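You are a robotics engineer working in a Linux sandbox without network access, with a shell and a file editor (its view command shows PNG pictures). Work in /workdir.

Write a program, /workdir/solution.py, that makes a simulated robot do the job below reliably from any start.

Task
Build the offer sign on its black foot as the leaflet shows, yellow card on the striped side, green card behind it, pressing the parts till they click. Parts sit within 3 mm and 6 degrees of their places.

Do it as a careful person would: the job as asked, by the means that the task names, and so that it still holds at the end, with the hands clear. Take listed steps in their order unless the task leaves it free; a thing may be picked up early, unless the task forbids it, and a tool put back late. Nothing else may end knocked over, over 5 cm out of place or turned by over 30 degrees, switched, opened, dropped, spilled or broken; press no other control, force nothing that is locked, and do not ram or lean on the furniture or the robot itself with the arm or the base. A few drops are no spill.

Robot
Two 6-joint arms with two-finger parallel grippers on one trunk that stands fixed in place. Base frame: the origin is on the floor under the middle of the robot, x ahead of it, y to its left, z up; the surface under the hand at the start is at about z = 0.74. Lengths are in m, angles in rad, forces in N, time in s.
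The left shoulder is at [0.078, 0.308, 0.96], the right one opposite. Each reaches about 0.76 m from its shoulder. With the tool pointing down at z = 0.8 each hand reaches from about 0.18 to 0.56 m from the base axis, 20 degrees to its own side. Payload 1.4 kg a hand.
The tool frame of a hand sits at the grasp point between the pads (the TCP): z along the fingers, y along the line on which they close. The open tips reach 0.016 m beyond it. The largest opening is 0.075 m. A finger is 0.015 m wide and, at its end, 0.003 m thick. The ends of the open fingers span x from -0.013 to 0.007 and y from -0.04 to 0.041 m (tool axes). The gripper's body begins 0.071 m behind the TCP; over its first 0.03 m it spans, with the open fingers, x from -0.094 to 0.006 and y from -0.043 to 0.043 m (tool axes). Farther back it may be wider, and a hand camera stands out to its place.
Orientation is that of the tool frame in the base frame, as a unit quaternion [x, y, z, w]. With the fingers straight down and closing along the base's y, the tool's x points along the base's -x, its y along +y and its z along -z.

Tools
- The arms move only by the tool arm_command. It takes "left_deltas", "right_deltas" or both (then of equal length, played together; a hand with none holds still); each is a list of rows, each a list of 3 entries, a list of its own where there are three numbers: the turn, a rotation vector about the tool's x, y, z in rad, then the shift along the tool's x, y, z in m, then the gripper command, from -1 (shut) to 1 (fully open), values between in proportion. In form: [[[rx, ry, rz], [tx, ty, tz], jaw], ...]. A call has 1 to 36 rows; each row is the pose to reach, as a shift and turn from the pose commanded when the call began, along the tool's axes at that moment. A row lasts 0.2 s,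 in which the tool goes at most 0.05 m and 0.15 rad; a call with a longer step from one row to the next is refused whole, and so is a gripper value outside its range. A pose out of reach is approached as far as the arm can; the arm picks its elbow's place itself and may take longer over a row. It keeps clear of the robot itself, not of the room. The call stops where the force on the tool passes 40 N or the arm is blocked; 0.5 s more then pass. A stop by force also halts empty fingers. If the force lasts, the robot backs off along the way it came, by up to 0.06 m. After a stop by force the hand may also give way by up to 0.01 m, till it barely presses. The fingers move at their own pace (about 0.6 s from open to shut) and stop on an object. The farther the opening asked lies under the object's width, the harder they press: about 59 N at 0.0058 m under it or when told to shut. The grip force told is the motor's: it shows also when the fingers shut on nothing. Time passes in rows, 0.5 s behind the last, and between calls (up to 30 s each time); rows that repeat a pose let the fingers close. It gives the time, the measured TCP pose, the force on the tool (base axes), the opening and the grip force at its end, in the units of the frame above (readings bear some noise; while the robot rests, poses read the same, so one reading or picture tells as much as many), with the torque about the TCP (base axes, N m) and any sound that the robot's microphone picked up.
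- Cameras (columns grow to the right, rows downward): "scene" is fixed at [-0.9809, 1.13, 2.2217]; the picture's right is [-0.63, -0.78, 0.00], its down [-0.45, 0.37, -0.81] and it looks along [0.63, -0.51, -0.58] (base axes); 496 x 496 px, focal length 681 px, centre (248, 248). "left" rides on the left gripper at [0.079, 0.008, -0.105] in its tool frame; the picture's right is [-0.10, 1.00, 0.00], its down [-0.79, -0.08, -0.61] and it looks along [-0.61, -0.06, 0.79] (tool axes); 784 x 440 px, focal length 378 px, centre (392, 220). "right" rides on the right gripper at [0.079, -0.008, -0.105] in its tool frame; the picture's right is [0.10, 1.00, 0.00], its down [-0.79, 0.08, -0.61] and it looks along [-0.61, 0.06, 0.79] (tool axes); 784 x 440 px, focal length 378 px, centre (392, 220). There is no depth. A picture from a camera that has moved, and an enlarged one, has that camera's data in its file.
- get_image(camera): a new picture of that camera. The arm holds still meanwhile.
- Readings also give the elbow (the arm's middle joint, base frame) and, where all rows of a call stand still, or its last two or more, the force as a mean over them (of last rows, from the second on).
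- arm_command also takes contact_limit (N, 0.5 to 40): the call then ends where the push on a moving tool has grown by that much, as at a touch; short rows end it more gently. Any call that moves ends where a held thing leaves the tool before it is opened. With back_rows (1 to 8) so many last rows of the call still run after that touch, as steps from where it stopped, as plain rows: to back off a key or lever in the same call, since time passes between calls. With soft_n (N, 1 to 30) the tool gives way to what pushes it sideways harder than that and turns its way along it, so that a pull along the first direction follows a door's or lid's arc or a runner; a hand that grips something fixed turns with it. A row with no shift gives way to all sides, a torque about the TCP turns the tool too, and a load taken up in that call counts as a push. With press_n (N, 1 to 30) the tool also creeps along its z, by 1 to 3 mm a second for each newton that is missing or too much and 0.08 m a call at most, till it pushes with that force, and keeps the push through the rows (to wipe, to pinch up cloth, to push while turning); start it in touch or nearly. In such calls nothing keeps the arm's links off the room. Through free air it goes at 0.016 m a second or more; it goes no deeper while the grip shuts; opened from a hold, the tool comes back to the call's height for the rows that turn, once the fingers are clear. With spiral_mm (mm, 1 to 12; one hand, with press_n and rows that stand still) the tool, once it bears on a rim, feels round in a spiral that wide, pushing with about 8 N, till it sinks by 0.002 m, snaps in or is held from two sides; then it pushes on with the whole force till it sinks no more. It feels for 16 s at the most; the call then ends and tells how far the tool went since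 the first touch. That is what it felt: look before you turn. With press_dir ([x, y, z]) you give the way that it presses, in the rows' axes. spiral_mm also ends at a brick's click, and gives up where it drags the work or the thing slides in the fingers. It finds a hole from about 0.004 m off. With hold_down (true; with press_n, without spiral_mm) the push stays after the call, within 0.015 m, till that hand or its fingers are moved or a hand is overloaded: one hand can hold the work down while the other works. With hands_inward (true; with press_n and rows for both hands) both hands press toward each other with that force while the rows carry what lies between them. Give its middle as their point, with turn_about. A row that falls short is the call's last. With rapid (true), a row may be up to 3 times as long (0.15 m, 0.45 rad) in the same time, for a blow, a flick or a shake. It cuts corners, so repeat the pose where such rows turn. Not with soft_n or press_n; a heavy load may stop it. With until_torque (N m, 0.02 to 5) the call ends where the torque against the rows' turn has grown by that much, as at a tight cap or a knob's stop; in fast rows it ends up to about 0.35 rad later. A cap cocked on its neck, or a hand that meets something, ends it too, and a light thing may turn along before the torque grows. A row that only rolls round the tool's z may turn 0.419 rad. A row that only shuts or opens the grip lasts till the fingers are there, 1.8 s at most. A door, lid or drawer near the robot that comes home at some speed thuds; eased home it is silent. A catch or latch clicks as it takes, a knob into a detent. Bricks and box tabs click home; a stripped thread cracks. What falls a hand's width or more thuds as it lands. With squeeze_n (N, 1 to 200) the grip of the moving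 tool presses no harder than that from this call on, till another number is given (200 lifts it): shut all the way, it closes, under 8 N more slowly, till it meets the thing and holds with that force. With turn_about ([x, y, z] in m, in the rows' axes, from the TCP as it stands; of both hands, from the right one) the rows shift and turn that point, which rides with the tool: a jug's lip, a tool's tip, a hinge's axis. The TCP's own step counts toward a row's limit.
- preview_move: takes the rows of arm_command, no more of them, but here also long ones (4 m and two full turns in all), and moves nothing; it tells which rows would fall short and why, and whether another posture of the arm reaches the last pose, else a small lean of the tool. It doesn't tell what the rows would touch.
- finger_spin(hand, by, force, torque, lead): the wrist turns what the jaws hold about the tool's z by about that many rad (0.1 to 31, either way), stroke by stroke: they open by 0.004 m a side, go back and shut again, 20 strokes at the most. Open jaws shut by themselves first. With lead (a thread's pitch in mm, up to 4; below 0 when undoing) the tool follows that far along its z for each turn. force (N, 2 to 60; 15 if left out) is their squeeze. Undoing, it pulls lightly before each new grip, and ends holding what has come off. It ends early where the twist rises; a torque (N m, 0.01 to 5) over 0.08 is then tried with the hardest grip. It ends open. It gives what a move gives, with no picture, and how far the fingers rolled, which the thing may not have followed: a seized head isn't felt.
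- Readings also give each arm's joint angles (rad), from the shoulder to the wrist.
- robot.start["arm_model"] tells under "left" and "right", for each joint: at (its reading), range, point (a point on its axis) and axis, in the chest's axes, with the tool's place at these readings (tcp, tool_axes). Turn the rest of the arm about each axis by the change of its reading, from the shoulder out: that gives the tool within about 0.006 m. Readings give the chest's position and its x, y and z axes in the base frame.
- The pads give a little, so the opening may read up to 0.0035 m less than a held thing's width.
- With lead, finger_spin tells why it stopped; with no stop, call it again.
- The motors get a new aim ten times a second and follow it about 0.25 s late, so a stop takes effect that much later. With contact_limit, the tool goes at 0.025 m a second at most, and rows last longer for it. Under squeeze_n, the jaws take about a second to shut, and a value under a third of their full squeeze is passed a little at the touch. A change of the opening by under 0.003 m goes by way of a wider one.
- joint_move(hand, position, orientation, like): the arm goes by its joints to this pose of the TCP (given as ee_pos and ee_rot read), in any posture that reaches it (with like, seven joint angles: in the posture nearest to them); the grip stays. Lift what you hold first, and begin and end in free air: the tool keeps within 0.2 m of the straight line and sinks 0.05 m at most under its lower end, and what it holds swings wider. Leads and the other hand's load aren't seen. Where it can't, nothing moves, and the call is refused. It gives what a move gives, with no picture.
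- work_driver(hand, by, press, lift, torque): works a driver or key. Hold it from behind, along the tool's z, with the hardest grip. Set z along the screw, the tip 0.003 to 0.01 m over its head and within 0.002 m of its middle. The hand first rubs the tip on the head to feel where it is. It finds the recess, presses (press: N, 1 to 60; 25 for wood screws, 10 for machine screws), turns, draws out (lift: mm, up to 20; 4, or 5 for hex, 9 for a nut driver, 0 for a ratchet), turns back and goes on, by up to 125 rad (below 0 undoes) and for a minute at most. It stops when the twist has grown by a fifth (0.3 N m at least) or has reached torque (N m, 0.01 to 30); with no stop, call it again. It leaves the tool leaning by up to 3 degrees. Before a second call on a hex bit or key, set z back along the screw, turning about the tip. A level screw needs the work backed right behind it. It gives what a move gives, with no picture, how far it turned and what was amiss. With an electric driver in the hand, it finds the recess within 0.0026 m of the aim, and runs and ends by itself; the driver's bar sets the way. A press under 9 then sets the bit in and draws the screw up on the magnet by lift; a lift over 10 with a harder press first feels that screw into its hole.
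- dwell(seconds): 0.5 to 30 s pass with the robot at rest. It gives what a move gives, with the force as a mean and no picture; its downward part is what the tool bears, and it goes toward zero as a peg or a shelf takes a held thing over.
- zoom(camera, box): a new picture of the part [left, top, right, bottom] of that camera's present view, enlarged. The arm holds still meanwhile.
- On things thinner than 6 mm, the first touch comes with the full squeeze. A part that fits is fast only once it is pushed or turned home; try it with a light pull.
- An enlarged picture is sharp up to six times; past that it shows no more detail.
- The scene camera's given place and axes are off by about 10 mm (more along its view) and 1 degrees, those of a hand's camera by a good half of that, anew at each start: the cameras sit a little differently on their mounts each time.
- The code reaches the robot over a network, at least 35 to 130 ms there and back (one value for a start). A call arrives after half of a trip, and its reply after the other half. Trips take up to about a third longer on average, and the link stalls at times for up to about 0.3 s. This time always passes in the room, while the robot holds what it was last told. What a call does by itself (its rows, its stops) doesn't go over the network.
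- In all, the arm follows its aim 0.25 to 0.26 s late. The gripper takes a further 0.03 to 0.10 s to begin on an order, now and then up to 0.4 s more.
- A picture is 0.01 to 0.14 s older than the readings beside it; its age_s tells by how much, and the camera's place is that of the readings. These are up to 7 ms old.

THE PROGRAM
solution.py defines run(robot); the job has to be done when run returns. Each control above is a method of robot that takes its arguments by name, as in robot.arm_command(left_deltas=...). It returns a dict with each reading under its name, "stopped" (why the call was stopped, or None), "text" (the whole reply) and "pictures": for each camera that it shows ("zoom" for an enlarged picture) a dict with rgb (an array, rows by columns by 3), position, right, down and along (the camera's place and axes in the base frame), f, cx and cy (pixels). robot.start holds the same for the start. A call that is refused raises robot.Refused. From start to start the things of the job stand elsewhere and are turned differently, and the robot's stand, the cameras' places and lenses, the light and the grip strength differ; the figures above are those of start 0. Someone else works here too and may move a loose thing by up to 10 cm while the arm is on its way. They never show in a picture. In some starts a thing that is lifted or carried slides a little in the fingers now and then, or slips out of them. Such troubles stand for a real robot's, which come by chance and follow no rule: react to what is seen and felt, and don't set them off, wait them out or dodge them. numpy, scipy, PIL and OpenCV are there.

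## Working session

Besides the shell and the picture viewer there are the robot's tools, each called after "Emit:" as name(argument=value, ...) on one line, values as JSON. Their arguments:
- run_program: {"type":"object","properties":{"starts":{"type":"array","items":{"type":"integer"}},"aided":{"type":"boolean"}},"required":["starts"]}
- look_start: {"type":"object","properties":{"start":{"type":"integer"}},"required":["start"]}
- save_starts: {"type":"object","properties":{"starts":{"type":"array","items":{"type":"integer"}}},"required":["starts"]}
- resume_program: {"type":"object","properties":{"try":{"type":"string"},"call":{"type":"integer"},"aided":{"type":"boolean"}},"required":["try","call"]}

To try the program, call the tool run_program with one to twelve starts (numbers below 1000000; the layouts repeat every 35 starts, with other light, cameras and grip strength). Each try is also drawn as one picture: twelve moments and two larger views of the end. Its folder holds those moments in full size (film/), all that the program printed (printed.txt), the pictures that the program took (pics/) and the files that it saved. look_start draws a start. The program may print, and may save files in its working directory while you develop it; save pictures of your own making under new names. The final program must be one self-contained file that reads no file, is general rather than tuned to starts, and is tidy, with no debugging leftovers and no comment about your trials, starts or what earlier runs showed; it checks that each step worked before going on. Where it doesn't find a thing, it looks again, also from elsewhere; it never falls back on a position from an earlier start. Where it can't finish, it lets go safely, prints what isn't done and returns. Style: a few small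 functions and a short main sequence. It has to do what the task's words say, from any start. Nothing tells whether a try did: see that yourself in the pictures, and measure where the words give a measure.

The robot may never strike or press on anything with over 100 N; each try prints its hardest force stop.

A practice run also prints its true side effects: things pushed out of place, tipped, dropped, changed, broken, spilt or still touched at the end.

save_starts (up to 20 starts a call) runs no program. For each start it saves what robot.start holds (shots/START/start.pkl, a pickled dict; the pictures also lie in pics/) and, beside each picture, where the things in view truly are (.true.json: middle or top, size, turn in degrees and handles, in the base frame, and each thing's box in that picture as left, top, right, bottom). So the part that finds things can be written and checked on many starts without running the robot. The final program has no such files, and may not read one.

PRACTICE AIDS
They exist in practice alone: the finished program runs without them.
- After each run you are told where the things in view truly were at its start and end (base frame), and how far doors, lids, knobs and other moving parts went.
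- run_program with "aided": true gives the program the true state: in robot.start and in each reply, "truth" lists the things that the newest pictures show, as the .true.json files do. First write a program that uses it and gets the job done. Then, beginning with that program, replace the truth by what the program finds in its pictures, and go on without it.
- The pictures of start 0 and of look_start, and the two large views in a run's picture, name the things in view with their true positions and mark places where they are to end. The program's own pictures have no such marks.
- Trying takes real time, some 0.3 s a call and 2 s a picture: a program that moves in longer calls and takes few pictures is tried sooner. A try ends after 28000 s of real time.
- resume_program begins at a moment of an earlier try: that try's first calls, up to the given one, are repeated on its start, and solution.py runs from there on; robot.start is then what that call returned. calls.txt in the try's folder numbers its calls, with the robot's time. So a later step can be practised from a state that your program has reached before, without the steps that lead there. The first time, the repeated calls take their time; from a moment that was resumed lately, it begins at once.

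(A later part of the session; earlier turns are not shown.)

View /workdir/dev/v.png

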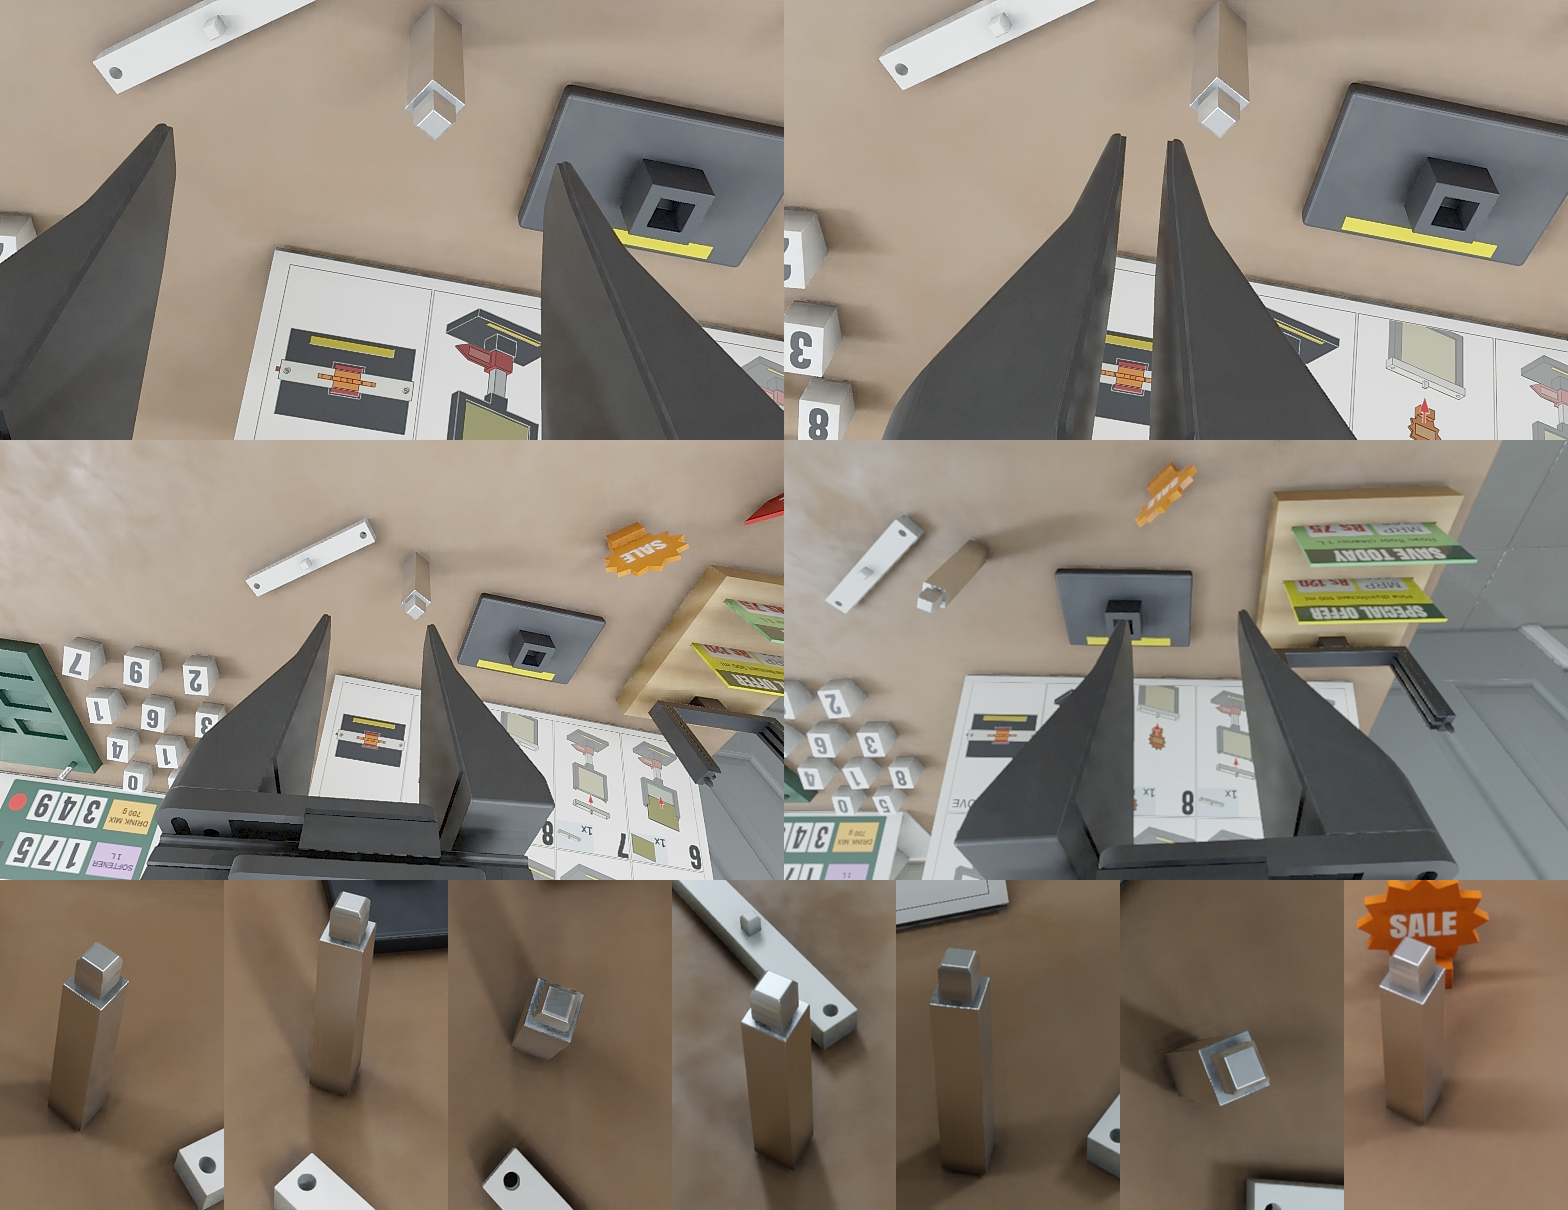

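```bash
mkdir -p /workdir/src; cd /workdir; cat > src/a_geom.py <<'E'
"""Builds the offer sign: stem, arrow, frame, green card, yellow card, top rail and star on the foot.

Every part has a small solid model whose edges are fitted to the hand cameras' pictures. One Kalman
filter holds the parts' poses and the arms' reading errors. One hand sets a part, the other watches.
"""
import cv2
import numpy as np
from scipy.spatial.transform import Rotation

MM, DEG = 1e-3, np.pi / 180
TABLE = 0.74
SIDES = ('left', 'right')
OTHER = {'left': 'right', 'right': 'left'}
UP = np.array([0.0, 0.0, 1.0])


# ---------------------------------------------------------------- poses

def unit(v):
    return v / (np.linalg.norm(v, axis=-1, keepdims=True) + 1e-12)


def pose(shift=(0, 0, 0), turn=(0, 0, 0)):
    T = np.eye(4)
    T[:3, :3] = cv2.Rodrigues(np.array(turn, float))[0]
    T[:3, 3] = shift
    return T


def from_twist(x):
    return pose(x[:3], x[3:])


def to_twist(T):
    R = T[:3, :3]
    w = np.array([R[2, 1] - R[1, 2], R[0, 2] - R[2, 0], R[1, 0] - R[0, 1]]) / 2
    sine, cosine = np.linalg.norm(w), (np.trace(R) - 1) / 2
    if cosine < -0.9:
        return np.r_[T[:3, 3], Rotation.from_matrix(R).as_rotvec()]
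    return np.r_[T[:3, 3], w * (np.arctan2(sine, cosine) / sine if sine > 1e-9 else 1.0)]


def inv(T):
    out = np.eye(4)
    out[:3, :3] = T[:3, :3].T
    out[:3, 3] = -T[:3, :3].T @ T[:3, 3]
    return out


def apply(T, points):
    return np.asarray(points) @ T[:3, :3].T + T[:3, 3]


def yawed(angle, shift=(0, 0, 0)):
    return pose(shift, (0, 0, angle))


def raised(T, height):
    return pose((0, 0, height)) @ T


def heading(T):
    return np.arctan2(T[1, 0], T[0, 0])


def gap(A, B):
    """Distance and angle between two poses."""
    x = to_twist(inv(A) @ B)
    return np.linalg.norm(x[:3]), np.linalg.norm(x[3:])


# ---------------------------------------------------------------- arm kinematics

SHOULDER = {'left': np.array([0.06, 0.3, 0.96]), 'right': np.array([0.06, -0.3, 0.96])}
SHOULDER_OUT, UPPER_ARM, FOREARM, WRIST_DROP = 0.02, 0.264, (0.245, 0.06), 0.074
WRIST_TO_TCP = np.array([0.044, 0.0, 0.1663])
DOWN = pose(turn=(0, np.pi, 0))


def solve_arm(side, T):
    """Joint angles for a tool pose, the room left to the limits (below 0: out of reach) and the joints' places."""
    wrist = apply(T, -WRIST_TO_TCP)
    w = wrist - SHOULDER[side]
    swing = np.arctan2(w[1], w[0])
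    out = np.array([np.cos(swing), np.sin(swing), 0.0])
    M = np.array([out, [-out[1], out[0], 0], UP]) @ T[:3, :3] @ DOWN[:3, :3]
    pitch, lean, roll = np.arctan2(M[0, 2], M[2, 2]), -np.arcsin(np.clip(M[1, 2], -1, 1)), np.arctan2(M[1, 0], M[1, 1])
    r, z = np.hypot(w[0], w[1]) + WRIST_DROP * np.sin(pitch) - SHOULDER_OUT, w[2] + WRIST_DROP * np.cos(pitch)
    a, b, d = UPPER_ARM, np.hypot(*FOREARM), np.hypot(r, z)
    lift = np.arctan2(r, z) - np.arccos(np.clip((a * a + d * d - b * b) / (2 * a * d), -1, 1))
    bend = np.pi - np.arccos(np.clip((a * a + b * b - d * d) / (2 * a * b), -1, 1)) + np.arctan2(FOREARM[1], FOREARM[0])
    nod = pitch + np.pi - lift - bend
    room = min((a + b - d) * 8, 1.535 - abs(nod), 1.535 - abs(lean), 2.059 - abs(roll), 2.9 - bend, lift + 1.0)
    top = SHOULDER[side] + SHOULDER_OUT * out
    joints = [SHOULDER[side], top, top + a * (np.sin(lift) * out + np.cos(lift) * UP), top + r * out + z * UP, wrist, wrist]
    return np.array([swing, lift, bend, nod, lean, roll]), room, np.array(joints)


def joint_axes(side, T):
    """A point on each joint's axis and its direction."""
    q, _, points = solve_arm(side, T)
    across = np.array([-np.sin(q[0]), np.cos(q[0]), 0.0])
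    return points, np.array([UP, across, across, across, np.cross(across, unit(points[3] - points[4])), -T[:3, 2]])


def bent(T, points, axes, angles):
    """The tool pose after each joint has turned on by a small angle."""
    for point, axis, angle in zip(points[::-1], axes[::-1], angles[::-1]):
        step = pose(turn=axis * angle)
        step[:3, 3] = point - step[:3, :3] @ point
        T = step @ T
    return T
E
cat > src/b_shape.py <<'E'


# ---------------------------------------------------------------- solid models

def ring(z, half_x, half_y, x=0.0, y=0.0):
    return [(x - half_x, y - half_y, z), (x + half_x, y - half_y, z), (x + half_x, y + half_y, z), (x - half_x, y + half_y, z)]


def circle(z, radius, x=0.0, count=12):
    return [(x + radius * np.cos(a), radius * np.sin(a), z) for a in np.arange(count) * 2 * np.pi / count]


def block(z0, z1, *outline):
    return [ring(z0, *outline), ring(z1, *outline)]


def plate(outline, half):
    """An upright flat piece with this (x, z) outline."""
    return [[(x, y, z) for x, z in outline] for y in (-half, half)]


class Shape:
    """Convex solids, each a stack of rings in mm, with points along their edges and along flat marks."""
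    STEP = 0.5 * MM

    def __init__(self, solids, marks=(), tint=None, bevels=(), smooth=()):
        self.solids = [np.array(s, float) * MM for s in solids]
        self.tint = tint
        planes, edges = [], []
        for k, rings in enumerate(self.solids):
            faces, lines = self.faces_and_edges(rings)
            planes.append(faces)
            edges += [line + (bevels[k] * MM if k < len(bevels) else 0.0, 1 if k in smooth else 0) for line in lines]
        for mark in marks:
            mark = np.array(mark, float) * MM
            edges += [(a, b, UP, UP, 0.0, 2) for a, b in zip(mark, np.roll(mark, -1, 0))]
        self.planes = np.vstack(planes)
        self.starts = np.cumsum([0] + [len(p) for p in planes[:-1]])
        self.corners = np.vstack([s.reshape(-1, 3) for s in self.solids])
        self.centre = (self.corners.min(0) + self.corners.max(0)) / 2
        self.radius = np.linalg.norm(self.corners - self.centre, axis=1).max()
        self.sample(edges)

    @staticmethod
    def faces_and_edges(rings):
        middle, count = rings.mean((0, 1)), rings.shape[1]

        def face(corners):
            centre = corners.mean(0)
            normal = unit(np.cross(corners - centre, np.roll(corners, -1, 0) - centre).sum(0) * 1e6)
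            normal = normal * np.sign(normal @ (centre - middle))
            return np.r_[normal, normal @ centre]
        walls = [[face(np.array([a[i - 1], a[i], b[i], b[i - 1]])) for i in range(count)] for a, b in zip(rings, rings[1:])]
        layers = [[face(rings[0])] * count] + walls + [[face(rings[-1])] * count]
        lines = [(r[i - 1], r[i], layers[k][i][:3], layers[k + 1][i][:3]) for k, r in enumerate(rings) for i in range(count)]
        lines += [(rings[k, i - 1], rings[k + 1, i - 1], wall[i - 1][:3], wall[i][:3]) for k, wall in enumerate(walls) for i in range(count)]
        return np.array([layers[0][0], layers[-1][0]] + sum(walls, [])), lines

    def sample(self, edges):
        a, b, n1, n2, bevel, kind = (np.array(column) for column in zip(*edges))
        counts = np.maximum(1, (np.linalg.norm(b - a, axis=1) / self.STEP).astype(int))
        edge = np.repeat(np.arange(len(edges)), counts)
        share = np.concatenate([(np.arange(n) + 0.5) / n for n in counts])
        points = a[edge] + (b - a)[edge] * share[:, None]
        keep = self.distance(points) > -0.05 * MM
        for own, other in ((n1[edge], n2[edge]), (n2[edge], n1[edge])):
            beyond = points + 0.4 * MM * unit(other - own * np.sum(own * other, 1, keepdims=True))
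            flush = (self.distance(beyond - 0.1 * MM * own) < 0) & (self.distance(beyond + 0.1 * MM * own) > 0)
            keep &= ~flush | (kind[edge] == 2)
        self.edge, self.share, self.points = edge[keep], share[keep], points[keep]
        self.along, self.n1, self.n2, self.bevel, self.kind = (v[self.edge] for v in (unit(b - a), n1, n2, bevel, kind))

    def distance(self, points):
        """About how far the points lie outside the shape."""
        outside = points @ self.planes[:, :3].T - self.planes[:, 3]
        return np.maximum.reduceat(outside, self.starts, axis=1).min(1)

    def hides(self, points, eye, grow):
        """Whether the shape, grown by a margin, lies between each point and the eye."""
        near = points @ self.planes[:, :3].T - self.planes[:, 3] - grow
        far = self.planes[:, :3] @ eye - self.planes[:, 3] - grow
        with np.errstate(divide='ignore', invalid='ignore'):
            cross = near / (near - far)
        enter = np.where(near > 0, np.where(far > 0, 2.0, cross), 0.0)
        leave = np.where((near <= 0) & (far > 0), cross, 1.0)
        return (np.maximum.reduceat(enter, self.starts, axis=1) < np.minimum.reduceat(leave, self.starts, axis=1)).any(1)
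E
cat > src/d_see.py <<'E'


# ---------------------------------------------------------------- edges in pictures

class Picture:
    def __init__(self, side, data):
        self.side, self.f, self.middle = side, data['f'], np.array([data['cx'], data['cy']]) - 0.5
        self.read = np.eye(4)
        self.read[:3, :3] = Rotation.from_matrix(np.array([data['right'], data['down'], data['along']]).T).as_matrix()
        self.read[:3, 3] = data['position']
        self.rgb = cv2.GaussianBlur(np.asarray(data['rgb'], np.float32), (0, 0), 0.9)
        self.size = np.array(self.rgb.shape[1::-1])

    def pixels(self, points):
        return points[..., :2] / np.maximum(points[..., 2:], 1e-3) * self.f + self.middle

    def rays(self, pixels):
        xy = (np.asarray(pixels, float) - self.middle) / self.f
        return np.concatenate([xy, np.ones(xy.shape[:-1] + (1,))], -1)

    def inside(self, pixels, border=0):
        return ((pixels > border) & (pixels < self.size - 1 - border)).all(-1)

    def colours(self, pixels):
        pixels = pixels.astype(np.float32)
        return cv2.remap(self.rgb, pixels[..., 0], pixels[..., 1], cv2.INTER_LINEAR, borderMode=cv2.BORDER_REPLICATE)


class Outline:
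    """The edge points of a shape that a picture should show, with the shape and what may hide it in the camera's frame."""

    def __init__(self, picture, shape, T, others=(), spacing=6.0):
        self.picture = picture
        eye = inv(T)[:3, 3]
        sight = unit(eye - shape.points)
        face1, face2 = np.sum(shape.n1 * sight, 1), np.sum(shape.n2 * sight, 1)
        rim = np.minimum(face1, face2) < 0
        seen = apply(T, shape.points)
        at = picture.pixels(seen)
        stride = np.linalg.norm(picture.pixels(apply(T, shape.points + shape.along * shape.STEP)) - at, axis=1)
        sharp = np.sum(shape.n1 * shape.n2, 1) < 0.8
        keep = (np.maximum(face1, face2) > 0) & (rim | (shape.kind == 2) | (sharp & (shape.kind == 0)))
        keep &= picture.inside(at, 4) & (seen[:, 2] > 0.03)
        self.index = np.flatnonzero(keep)[np.diff(np.cumsum(stride[keep]) // spacing, prepend=0) > 0]
        shown = ~shape.hides(shape.points[self.index] + 0.4 * MM * sight[self.index], eye, -0.02 * MM)
        for other, place, grow in others:
            back = inv(place)
            shown &= ~other.hides(apply(back, seen[self.index] * (1 - (2 * grow + 0.5 * MM) / seen[self.index, 2:])), back[:3, 3], grow)
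        k = self.index = self.index[shown]
        self.rim, self.mark, self.along = rim[k], shape.kind[k] == 2, shape.along[k]
        corner = (shape.n1[k] + shape.n2[k]) / (1.01 + np.sum(shape.n1[k] * shape.n2[k], 1))[:, None]
        across = unit(np.cross(self.along, sight[k]))
        across *= np.where(np.sum(across * corner, 1) < 0, -1, 1)[:, None]
        self.points = shape.points[k] + shape.bevel[k, None] * (np.where(self.rim[:, None], across, unit(corner)) - corner)
        self.pixels = picture.pixels(apply(T, self.points))
        self.normals = picture.pixels(apply(T, self.points + across * 0.1 * MM)) - self.pixels
        tangent = unit(picture.pixels(apply(T, self.points + self.along * 0.1 * MM)) - self.pixels)
        square = tangent[:, ::-1] * (1, -1)
        self.normals = square * np.sign(np.sum(square * self.normals, 1))[:, None]
        self.scale = picture.f / seen[k, 2]
        self.blur = np.hypot(0.5, self.scale * (0.1 * MM + shape.bevel[k] * np.where(self.rim, 0.15, 0.7)))
        self.length = np.maximum(spacing, stride[k]) / self.scale

    def search(self, reach):
        """The strongest steps of colour across each point: where they lie and how clear they are."""
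        offsets = np.arange(-reach - 1, reach + 2)
        line = self.pixels[:, None] + self.normals[:, None] * offsets[:, None]
        sideways = (self.normals[:, ::-1] * (1, -1))[:, None]
        profile = sum(self.picture.colours(line + sideways * s) for s in (-2, 0, 2)) / 3
        slope = np.linalg.norm(profile[:, 2:] - profile[:, :-2], axis=2) / np.sqrt(profile[:, 1:-1].mean(2) + 15)
        low, mid, high = slope[:, :-2], slope[:, 1:-1], slope[:, 2:]
        peaks = np.where((mid >= low) & (mid > high) & self.picture.inside(line[:, 2:-2], 1), mid, 0)
        best = np.argsort(-peaks, axis=1)[:, :5]
        low, mid, high, peaks = (np.take_along_axis(v, best, 1) for v in (low, mid, high, peaks))
        self.steps = offsets[2:-2][best] + np.clip(0.5 * (low - high) / np.minimum(low - 2 * mid + high, -1e-6), -0.5, 0.5)
        self.clear = peaks ** 2 / (peaks ** 2 + 0.7 ** 2) * (peaks > 0.25)
        self.clear *= (0.15 + peaks / (peaks.max(1, keepdims=True) + 1e-6)) ** 0.5

    def misfit(self, T, width):
        """For the shape at T: each point's miss in pixels, its weight, and how it moves with the shape's twist."""
        seen = apply(T, self.points)
        miss = self.steps - np.sum((self.picture.pixels(seen) - self.pixels) * self.normals, 1)[:, None]
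        odds = self.clear * np.exp(-0.5 * miss ** 2 / (width ** 2 + self.blur ** 2)[:, None])
        total = odds.sum(1)
        pull = np.c_[self.normals, -np.sum(self.normals * seen[:, :2], 1) / seen[:, 2]] * (self.picture.f / seen[:, 2:])
        pull = pull @ T[:3, :3]
        return (odds * miss).sum(1) / (total + 1e-9), total / (total + 0.25), np.c_[pull, np.cross(self.points, pull)]
E
cat > dev/models.py <<'E'
D=dict(
 foot=dict(hx=60,hy=40,h=12,so=14.5,st=34,si=8.4,sx=40,sy=4.5,sc=-28),
 stem=dict(h=8,b=7,bz=4,top=76,p=5,pz=85,pt=4.2,H=88),
 arrow=dict(o=13,i=8.6,H=22,t=2,z0=2,z1=20,x1=50,tip=66,zt=11,te=1),
 rail=dict(hx=62.5,hy=9,h=12,p=3,pz=19,pt=2.4,H=21,hole=3,hxx=56),
 star=dict(bx=11,by=8,bz=14,c=36,ro=27,ri=21,t=2.5),
 frame=dict(bx=11,by=9,b0=0,z0=18,z1=26,hx=59.5,hy=9,pi=52.5,top=98,pin=56,pr=2.5,pz=102,pt=1.2,H=106,ri=46.5,rz=93,rt=97),
 card=dict(hx=52,t=1,H=73),
 block=dict(hx=65,hy=80,h=24))
def build(n,d):
    g=type('o',(),d)
    if n=='foot': return [block(0,g.h,g.hx,g.hy),block(g.h,g.st,g.so,g.so)],dict(marks=[ring(g.st,g.si,g.si),ring(g.h+.3,g.sx,g.sy,0,g.sc)],bevels=(2.,.4))
    if n=='stem': return [[ring(0,g.b,g.b),ring(g.bz,g.h,g.h),ring(g.top,g.h,g.h)],[ring(g.top,g.p,g.p),ring(g.pz,g.p,g.p),ring(g.H,g.pt,g.pt)]],dict(bevels=(.4,.4))
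    if n=='arrow': return [block(0,g.H,g.o,g.o),plate([(g.o,g.z0),(g.x1,g.z0),(g.tip,g.zt-g.te),(g.tip,g.zt+g.te),(g.x1,g.z1),(g.o,g.z1)],g.t)],dict(marks=[ring(g.H,g.i,g.i)],bevels=(.4,.4))
    if n=='rail': return [block(0,g.h,g.hx,g.hy),[ring(g.h,g.p,g.p),ring(g.pz,g.p,g.p),ring(g.H,g.pt,g.pt)]],dict(marks=[circle(g.h,g.hole,x) for x in(-g.hxx,g.hxx)],bevels=(.3,.3))
    if n=='star':
        pt=lambda k:((g.ro if k%2==0 else g.ri)*np.sin(k*np.pi/12),g.c+(g.ro if k%2==0 else g.ri)*np.cos(k*np.pi/12))
        return [block(0,g.bz,g.bx,g.by)]+[plate([(0,g.c),pt(k-1),pt(k),pt(k+1)],g.t) for k in range(0,24,2)],dict(bevels=(.4,)+(.2,)*12)
    if n=='frame':
        S=[block(g.b0,g.z0,g.bx,g.by),block(g.z0,g.z1,g.hx,g.hy)]
        for s in(-1,1):
            S+=[block(g.z1,g.top,(g.hx-g.pi)/2,g.hy,s*(g.hx+g.pi)/2),block(g.z1,g.rz,(g.pi-g.ri)/2,g.hy,s*(g.pi+g.ri)/2),[circle(g.top,g.pr,s*g.pin),circle(g.pz,g.pr,s*g.pin),circle(g.H,g.pt,s*g.pin)]]
        return S,dict(bevels=(.4,.4,.5,.3,0,.5,.3,0),smooth=(4,7))
    if n=='card': return [block(0,g.H,g.hx,g.t)],dict(bevels=(.1,))
    if n=='block': return [block(0,g.h,g.hx,g.hy)],dict(bevels=(.3,))
def mk(n,d=None):
    S,k=build(n,d or D[n]);return Shape(S,**k)
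FING=[Shape([[ring(16,10,2.5,-3,s*1.5),ring(0,13,4,-7,s*3),ring(-60,50,14,-44,s*13)],block(-110,-60,50,30,-44,0)]) for s in(-1,1)]
def draw(pic,outs,gam=.6,col=None):
    im=(255*(pic.rgb/255)**gam).astype(np.uint8).copy()
    for o in outs:
        for p,r in zip(o.pixels,o.rim): cv2.circle(im,tuple(np.round(p*16).astype(int)),12,(0,255,255) if r else (255,0,255),-1,cv2.LINE_AA,4)
    return im
E
cat > dev/t2.py <<'E'
for f in('src/a_geom.py','src/b_shape.py','src/d_see.py','dev/models.py'): exec(open(f).read())
import pickle
from PIL import Image
T,L=pickle.load(open('runs/009_start4/log.pkl','rb'))
I=[]
for tag,idx in(('sign foot',1),('sign stem',1),('pointer arrow',4),('top rail',1),('sale star',1),('sale star',4),('card frame',3),('card frame',1),('parts block',4)):
    r=[r for r in L if r['tag']==tag][idx];I.append(r['zoom']['rgb'])
im=Image.new('RGB',(784*3,440*3))
for k,i in enumerate(I): im.paste(Image.fromarray((255*(i/255)**.6).astype(np.uint8)).rotate(180),((k%3)*784,(k//3)*440))
im.resize((1880,1056)).save('dev/v.png')
for n in D: s=mk(n);print(n,len(s.points),len(s.planes))
E
time python3 dev/t2.py
```

```text
foot 2824 12
stem 1168 20
arrow 1292 14
rail 1512 16
star 1622 78
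frame 3532 88
card 1432 6
block 2512 6
real	0m1.830s
user	0m1.788s
sys	0m0.188s
```

View /workdir/dev/v.png

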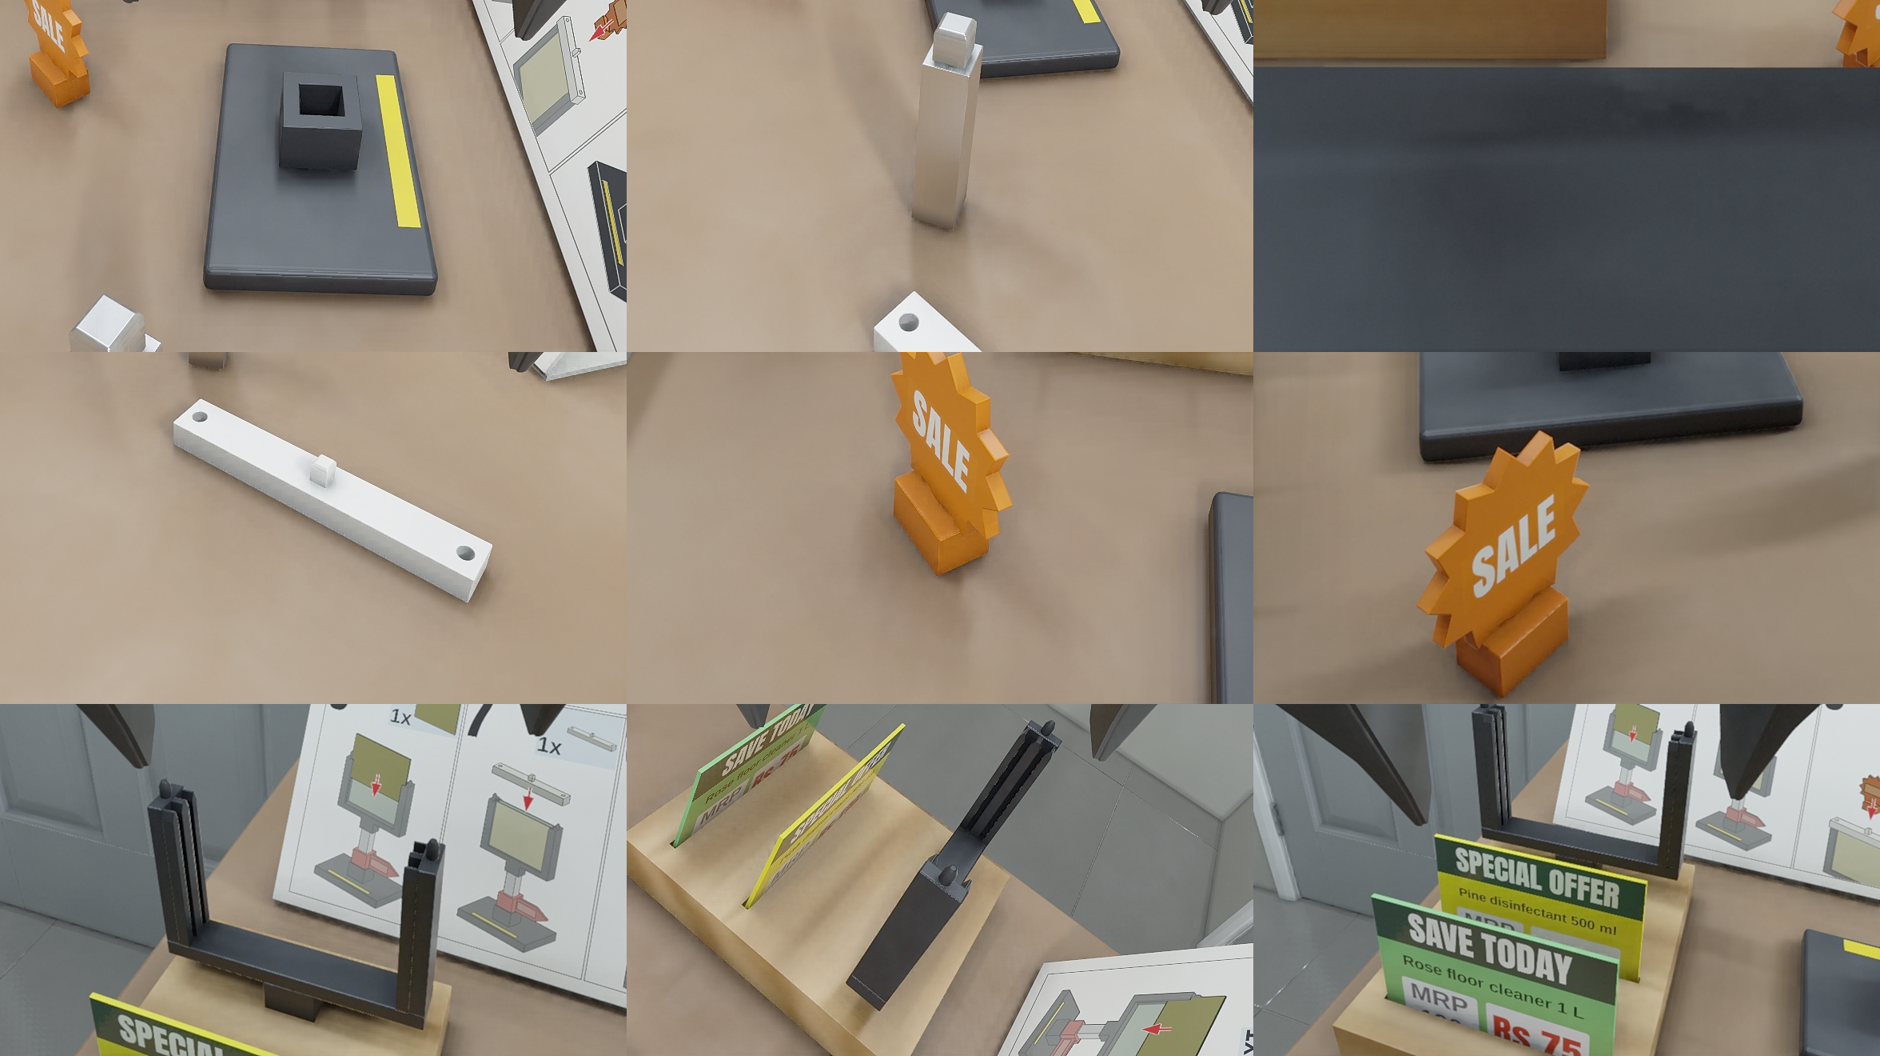

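```bash
cd /workdir; python3 - <<'E'
s=open('src/d_see.py').read()
s=s.replace('''borderMode=cv2.BORDER_REPLICATE)
''','''borderMode=cv2.BORDER_REPLICATE)

    def grain(self, shrink):
        """Per pixel of the shrunk picture, the doubled direction of its edge, as long as the edge is clear."""
        if shrink not in self.grains:
            small = cv2.resize(self.rgb, None, fx=1 / shrink, fy=1 / shrink, interpolation=cv2.INTER_AREA)
            dx, dy = (cv2.Sobel(small, -1, *d) / 4 / np.sqrt(small.mean(2, keepdims=True) + 15) for d in ((1, 0), (0, 1)))
            xx, yy, xy = (dx * dx).sum(2), (dy * dy).sum(2), (dx * dy).sum(2)
            self.grains[shrink] = cv2.GaussianBlur(np.dstack([xx - yy, 2 * xy]) / (xx + yy + 1.0)[..., None], (0, 0), 0.8)
        return self.grains[shrink]

    def shifts(self, pixels, normals, reach, shrink, count=3):
        """The shifts, up to reach, that lay these edge points best on the picture's edges, with their scores."""
        grain, r = self.grain(shrink), int(np.ceil(reach / shrink))
        at = np.round((pixels + 0.5) / shrink - 0.5).astype(int).clip(0, np.array(grain.shape[1::-1]) - 1)
        low, high = at.min(0), at.max(0) + 1
        pattern = np.zeros((high[1] - low[1], high[0] - low[0], 2), np.float32)
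        np.add.at(pattern, tuple((at - low).T[::-1]), np.c_[normals[:, 0] ** 2 - normals[:, 1] ** 2, 2 * normals.prod(1)] / len(at))
        field = np.pad(grain, ((r, r), (r, r), (0, 0)))[low[1]:high[1] + 2 * r, low[0]:high[0] + 2 * r]
        score = cv2.matchTemplate(np.ascontiguousarray(field), pattern, cv2.TM_CCORR)
        y, x = np.nonzero(score == cv2.dilate(score, np.ones((3, 3))))
        return [(np.array([x[k] - r, y[k] - r]) * float(shrink), score[y[k], x[k]]) for k in np.argsort(-score[y, x])[:count]]
''',1).replace("shape[1::-1])\n\n    def pixels","shape[1::-1])\n        self.grains = {}\n\n    def pixels",1)
open('src/d_see.py','w').write(s)
s=open('dev/models.py').read()
s=s.replace("np.pi/12)","np.pi/NT)").replace("range(0,24,2)","range(0,2*NT,2)").replace("(.2,)*12","(.2,)*NT").replace("def build","NT=14\ndef build").replace("ro=27,ri=21","ro=27.5,ri=21.5")
open('dev/models.py','w').write(s)
E
cat > dev/bundle.py <<'E'
for f in('src/a_geom.py','src/b_shape.py','src/d_see.py','dev/models.py'): exec(open(f).read())
import pickle,sys,os,copy
from PIL import Image
np.set_printoptions(precision=2,suppress=True,linewidth=170)
NAMES={'sign foot':'foot','sign stem':'stem','pointer arrow':'arrow','top rail':'rail','sale star':'star','card frame':'frame','yellow offer card':'card','green offer card':'card','parts block':'block'}
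def truth_pose(t):
    n=NAMES[t['name']];T=yawed(t['yaw']*DEG,[*t['centre'][:2],t['foot_top_z'][0]])
    if n=='arrow':T=T@pose((-.0265,0,0))
    return T
def mount(side):
    s=1 if side=='left' else -1;M=np.eye(4);M[:3,:3]=Rotation.from_matrix(np.array([[-.099*s,.995,0],[-.787,-.078*s,-.612],[-.609,-.06*s,.791]]).T).as_matrix();M[:3,3]=[.0793,.0078*s,-.105];return M
def outlines(pic,C,P,SH,w,spacing=6,only=None):
    iC=inv(C);B=[(SH[NAMES[n]],iC@T,0.) for n,T in P.items()];H=inv(mount(pic.side))
    F=[(FING[k],H@pose((0,s*w/2,0)),.005) for k,s in enumerate((-1,1))]
    O={}
    for k,n in enumerate(P):
        c=apply(B[k][1],B[k][0].centre)
        if c[2]<.05 or not pic.inside(pic.pixels(c),-B[k][0].radius*pic.f/c[2]):continue
        o=Outline(pic,B[k][0],B[k][1],B[:k]+B[k+1:]+F,spacing)
        if len(o.index)>5:O[n]=o
    return O
def adj(T):
    A=np.zeros((6,6));R=T[:3,:3];t=T[:3,3];A[:3,:3]=A[3:,3:]=R;A[:3,3:]=np.cross(t,R.T).T;return A
def camfit(pic,C,P,SH,w,widths):
    for wd in widths:
        O=outlines(pic,C,P,SH,w,4)
        for o in O.values():o.search(int(3*wd+4))
        for it in range(4):
            H=np.diag([1/.01**2]*3+[1/.05**2]*3)*.1;g=np.zeros(6);sc=0;n=0
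            for nme,o in O.items():
                T=inv(C)@P[nme];r,wt,J=o.misfit(T,wd);J=-J@adj(inv(T));H+=J.T@(J*wt[:,None]);g+=J.T@(wt*r);sc+=wt.sum();n+=len(wt)
            C=C@from_twist(np.linalg.solve(H,g))
    return C,sc/n
def load(run):
    T,L=pickle.load(open(run+'/log.pkl','rb'));P={t['name']:truth_pose(t) for t in T if t['name'] in NAMES}
    return P,L
if __name__=='__main__':
  SH={n:mk(n) for n in D};out=[]
  for run in sys.argv[1:]:
    P,L=load(run);cams=[]
    for r in L:
        pic=Picture(r['side'],r['pic']);C=pic.read;O=outlines(pic,C,P,SH,r['w'],3)
        best=(None,0)
        for sh,sc in pic.shifts(np.vstack([o.pixels for o in O.values()]),np.vstack([o.normals for o in O.values()]),60,3):
            c=camfit(pic,C@pose(turn=(sh[1]/pic.f*.85,-sh[0]/pic.f*.85,0)),P,SH,r['w'],(6,4,2,1,1))
            if c[1]>best[1]:best=c
        cams.append(best);x=to_twist(inv(C)@best[0]);print(r['side'],r['tag'],round(best[1],2),x[:3]/MM,x[3:]/DEG)
    out.append((run,P,cams))
  pickle.dump(out,open('dev/b0.pkl','wb'))
E
time python3 dev/bundle.py runs/009_start4 runs/009_start16 | awk 'NR%3==0'
```

```text
right finger 0.69 [ 6.94 -0.17 -6.36] [ 0.21 -1.51 -3.84]
right sign foot 0.49 [-9.86 -9.92  0.26] [-1.22  0.6  -0.21]
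right sign stem 0.68 [ 3.68  0.49 -4.3 ] [ 0.26 -1.08 -3.58]
right pointer arrow 0.63 [ 1.65 -0.52 -8.07] [ 0.25 -0.61 -3.64]
right top rail 0.72 [ 4.3  -1.73 -6.34] [-0.43 -0.65 -3.82]
right sale star 0.7 [ 4.91 -3.28 -5.5 ] [-0.11 -1.23 -4.28]
right card frame 0.7 [ 0.7  -6.85 -4.  ] [-1.35 -0.11 -3.29]
right parts block 0.72 [ 5.12  5.51 -7.51] [ 4.15  0.61 -2.18]
left finger 0.54 [-26.49  19.9    5.83] [ 1.56  4.36 -1.97]
left finger 0.56 [-23.09  13.61   6.03] [ 0.61  3.91 -2.14]
left sign foot 0.7 [ -4.33 -11.83   9.84] [-3.66  0.24 -3.41]
left sign stem 0.56 [-5.4   2.51  6.46] [-0.12  0.53 -2.74]
left pointer arrow 0.71 [-3.57 -5.73  8.67] [-2.77  1.22 -1.95]
left sale star 0.64 [-17.84   4.07  10.43] [-0.33  4.12 -0.58]
left card frame 0.65 [-14.39   1.86   3.3 ] [-0.66  4.19 -0.71]
left parts block 0.65 [-14.13  -0.56   5.08] [-0.99  4.28 -0.52]
right finger 0.67 [-4.43  3.95 -0.62] [ 1.2  -1.89  1.39]
right finger 0.68 [-6.06  3.05  0.35] [ 1.12 -1.73  1.55]
right sign foot 0.68 [-2.13 -3.14 -7.95] [ 0.72 -0.89  2.7 ]
right sign stem 0.66 [-1.   -2.92 -4.38] [ 0.19 -0.83  2.62]
right pointer arrow 0.66 [ 3.63 -0.73 -6.16] [ 2.51 -1.66  2.5 ]
right top rail 0.68 [ 4.32 -7.02  1.77] [ 0.97 -0.62  1.56]
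right sale star 0.72 [-1.77 -6.18  0.71] [-0.09 -0.36  2.43]
right parts block 0.7 [ 2.34 -6.48 -5.83] [ 1.16 -0.19  2.72]
left finger 0.72 [ -4.19  -4.07 -10.3 ] [-1.51 -1.08 -2.81]
left sign foot 0.68 [-10.63  -0.81  -9.1 ] [-2.34  1.54 -0.19]
left sign stem 0.72 [-7.68  0.44 -2.4 ] [-1.9   0.9  -0.05]
left pointer arrow 0.7 [-10.83  -3.42  -7.56] [-2.79  1.66  0.42]
left top rail 0.68 [-11.45  -1.52  -4.68] [-2.46  1.31 -0.08]
left sale star 0.73 [-7.7   1.83 -3.48] [-1.41  1.29 -0.17]
left card frame 0.69 [ -8.62  -1.55 -14.31] [-2.6   1.66 -0.33]
left parts block 0.66 [ -7.04  -0.61 -12.14] [-2.31  1.43 -0.5 ]
real	0m30.893s
user	0m30.894s
sys	0m0.280s
```

```bash
cd /workdir; cat > dev/b2.py <<'E'
exec(open('dev/bundle.py').read().split("if __name__")[0])
def verts(n,d):
    S,k=build(n,d);E=[]
    for s in S:E+=[(l[0],l[1]) for l in Shape.faces_and_edges(np.array(s,float)*MM)[1]]
    for m in k.get('marks',()):
        m=np.array(m,float)*MM;E+=list(zip(m,np.roll(m,-1,0)))
    return np.array(E)
FIX={('foot','hx'),('frame','b0')}
runs=pickle.load(open(sys.argv[1],'rb'));DATA=[]
for run,P,cams in runs:
    P0,L=load(run);DATA.append((P0,P,[[[Picture(r['side'],r['pic']),Picture(r['side'],r['zoom'])],c[0],r['w'],r['tag'],c[1]] for r,c in zip(L,cams)]))
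keys=[(n,k) for n in D for k in D[n] if (n,k) not in FIX];D0=copy.deepcopy(D)
for it,wd in enumerate(eval(sys.argv[2])):
    SH={n:mk(n) for n in D};dV={(n,k):(verts(n,{**D[n],k:D[n][k]+.01})-verts(n,D[n]))*100 for n,k in keys}
    N=len(keys)+sum(6*len(P)+6*len(R)+4 for _,P,R in DATA);H=np.zeros((N,N));g=np.zeros(N)
    for i,(n,k) in enumerate(keys):H[i,i]+=1/1.5**2;g[i]+=(D0[n][k]-D[n][k])/1.5**2
    at=len(keys);IDX=[];ST={}
    for P0,P,R in DATA:
        lens=at;at+=4;pi={}
        for j in range(4):H[lens+j,lens+j]+=1/(.01 if it==len(eval(sys.argv[2]))-1 else 1e-6)**2
        for n in P:
            pi[n]=at;sg=np.array([.0004,.0004,.00005,.0005,.0005,.006])
            if 'card' in n:sg[:5]=[.0005,.002,.0004,.04,.005]
            H[at:at+6,at:at+6]+=np.diag(sg**-2);g[at:at+6]+=to_twist(inv(P[n])@P0[n])/sg**2;at+=6
        IDX.append((lens,pi,at))
        for rec in R:
            pics,C,w,tag,q=rec;H[at:at+6,at:at+6]+=np.diag([1/.005**2]*3+[1/.02**2]*3);tot=[0,0]
            for z,pic in enumerate(pics):
                for n,o in outlines(pic,C,P,SH,w,5).items():
                    ww=wd*(1 if z==0 else 2.);o.search(int(3*ww+5));T=inv(C)@P[n];r,wt,J=o.misfit(T,ww);m=NAMES[n];S=SH[m];e=S.edge[o.index];sh=S.share[o.index][:,None]
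                    ks=[i for i,k in enumerate(keys) if k[0]==m];Jd=np.array([np.sum((dV[keys[i]][e,0]*(1-sh)+dV[keys[i]][e,1]*sh)*J[:,:3],1) for i in ks]).T
                    xy=pic.rays(o.pixels)[:,:2];rad=np.sum(xy*o.normals,1)*pic.f
                    JJ=np.c_[Jd,J,-J@adj(inv(T)),rad,rad*np.sum(xy**2,1)];l=lens+2*(pic.side=='left');ii=np.r_[ks,pi[n]:pi[n]+6,at:at+6,l,l+1]
                    W=wt/o.blur**2*.2*(q>.55);H[np.ix_(ii,ii)]+=JJ.T@(JJ*W[:,None]);g[ii]+=JJ.T@(W*r);tot[0]+=wt.sum();tot[1]+=len(wt)
                    if z:s=ST.setdefault(m,[0,0,0]);s[0]+=np.sum(wt*(r/o.scale/MM)**2);s[1]+=wt.sum();s[2]+=len(wt)
            at+=6
    x=np.linalg.solve(H,g)*1.3
    for i,(n,k) in enumerate(keys):D[n][k]+=x[i]
    for (P0,P,R),(lens,pi,a) in zip(DATA,IDX):
        for n in P:P[n]=P[n]@from_twist(x[pi[n]:pi[n]+6])
        for j,rec in enumerate(R):rec[1]=rec[1]@from_twist(x[a+6*j:a+6*j+6])
    print(wd,{m:(round(float(np.sqrt(s[0]/s[1])),2),round(float(s[1]/s[2]),2)) for m,s in ST.items()})
print([x[l:l+4]*100 for l,_,_ in IDX])
print('D=dict('+',\n'.join(n+'=dict('+','.join(f'{k}={v:.2f}' for k,v in d.items())+')' for n,d in D.items())+')')
open('dev/dims.py','w').write('D='+repr({n:{k:round(float(v),2) for k,v in d.items()} for n,d in D.items()}))
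pickle.dump([(run[0],P,[(r[1],r[4]) for r in R]) for run,(P0,P,R) in zip(runs,DATA)],open('dev/b1.pkl','wb'))
E
cat > dev/show.py <<'E'
exec(open('dev/bundle.py').read().split("if __name__")[0]);exec(open('dev/dims.py').read())
run,P,cams=pickle.load(open('dev/b1.pkl','rb'))[0];_,L=load(run);SH={n:mk(n) for n in D};I=[]
for tag,idx in eval(sys.argv[1]):
    k=[k for k,r in enumerate(L) if r['tag']==tag][idx];r=L[k];pic=Picture(r['side'],r['zoom']);I.append(draw(pic,outlines(pic,cams[k][0],P,SH,r['w'],5).values()))
im=Image.new('RGB',(640*3,440*((len(I)+2)//3)))
for k,i in enumerate(I): im.paste(Image.fromarray(i[:,72:-72]).rotate(180),((k%3)*640,(k//3)*440))
im.save('dev/v.png')
E
time python3 dev/b2.py dev/b0.pkl "[3,3,2,2,1.5,1.5,1,1,1,.7,.7]"; python3 dev/show.py "[('sign foot',1),('sign stem',1),('pointer arrow',0),('top rail',1),('sale star',4),('card frame',3)]"
```

```text
3 {'foot': (0.94, 0.81), 'stem': (0.63, 0.8), 'rail': (0.57, 0.83), 'block': (0.72, 0.83), 'star': (1.0, 0.72), 'arrow': (0.55, 0.7), 'card': (0.93, 0.84), 'frame': (1.06, 0.82)}
3 {'foot': (0.85, 0.83), 'stem': (0.57, 0.8), 'rail': (0.48, 0.83), 'block': (0.66, 0.83), 'star': (0.84, 0.75), 'arrow': (0.45, 0.71), 'card': (0.71, 0.85), 'frame': (0.94, 0.83)}
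2 {'foot': (0.66, 0.8), 'stem': (0.38, 0.78), 'rail': (0.35, 0.82), 'block': (0.53, 0.8), 'star': (0.64, 0.69), 'arrow': (0.36, 0.69), 'card': (0.42, 0.83), 'frame': (0.66, 0.79)}
2 {'foot': (0.54, 0.81), 'stem': (0.36, 0.79), 'rail': (0.33, 0.82), 'block': (0.51, 0.81), 'star': (0.64, 0.7), 'arrow': (0.33, 0.69), 'card': (0.41, 0.83), 'frame': (0.65, 0.8)}
1.5 {'foot': (0.44, 0.8), 'stem': (0.29, 0.77), 'rail': (0.29, 0.8), 'block': (0.45, 0.78), 'star': (0.54, 0.65), 'arrow': (0.27, 0.69), 'card': (0.35, 0.8), 'frame': (0.52, 0.77)}
1.5 {'foot': (0.44, 0.8), 'stem': (0.27, 0.78), 'rail': (0.25, 0.81), 'block': (0.44, 0.79), 'star': (0.53, 0.66), 'arrow': (0.19, 0.7), 'card': (0.34, 0.81), 'frame': (0.51, 0.77)}
1 {'foot': (0.37, 0.77), 'stem': (0.23, 0.75), 'rail': (0.2, 0.79), 'block': (0.36, 0.75), 'star': (0.43, 0.59), 'arrow': (0.17, 0.69), 'card': (0.31, 0.76), 'frame': (0.39, 0.74)}
1 {'foot': (0.36, 0.78), 'stem': (0.21, 0.76), 'rail': (0.18, 0.79), 'block': (0.35, 0.75), 'star': (0.42, 0.6), 'arrow': (0.16, 0.69), 'card': (0.3, 0.76), 'frame': (0.38, 0.74)}
1 {'foot': (0.36, 0.78), 'stem': (0.21, 0.76), 'rail': (0.18, 0.79), 'block': (0.34, 0.75), 'star': (0.4, 0.6), 'arrow': (0.16, 0.69), 'card': (0.29, 0.76), 'frame': (0.37, 0.74)}
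0.7 {'foot': (0.32, 0.76), 'stem': (0.19, 0.74), 'rail': (0.16, 0.78), 'block': (0.28, 0.72), 'star': (0.34, 0.55), 'arrow': (0.15, 0.69), 'card': (0.28, 0.72), 'frame': (0.32, 0.71)}
0.7 {'foot': (0.32, 0.76), 'stem': (0.18, 0.74), 'rail': (0.15, 0.79), 'block': (0.27, 0.73), 'star': (0.33, 0.55), 'arrow': (0.15, 0.69), 'card': (0.27, 0.73), 'frame': (0.31, 0.72)}
[array([-0.21, -0.1 , -0.18, -0.  ]), array([-0.09, -0.01, -0.16,  0.03])]
D=dict(foot=dict(hx=60.00,hy=39.55,h=11.45,so=14.91,st=33.76,si=8.33,sx=40.55,sy=4.33,sc=-32.41),
stem=dict(h=7.98,b=7.80,bz=4.12,top=75.18,p=5.48,pz=86.12,pt=4.47,H=88.16),
arrow=dict(o=12.96,i=8.56,H=21.79,t=1.98,z0=-0.03,z1=21.77,x1=44.84,tip=65.88,zt=10.83,te=-0.15),
rail=dict(hx=63.04,hy=9.16,h=11.47,p=3.45,pz=18.78,pt=2.94,H=20.33,hole=2.87,hxx=56.44),
star=dict(bx=12.04,by=8.01,bz=13.34,c=32.52,ro=29.54,ri=23.85,t=1.99),
frame=dict(bx=11.74,by=9.01,b0=0.00,z0=16.10,z1=23.42,hx=59.40,hy=8.80,pi=53.43,top=98.10,pin=56.28,pr=2.15,pz=102.55,pt=1.65,H=104.86,ri=48.00,rz=96.69,rt=97.00),
card=dict(hx=52.23,t=0.03,H=71.41),
block=dict(hx=65.37,hy=80.32,h=23.45))
real	0m39.920s
user	0m40.386s
sys	0m0.924s
```

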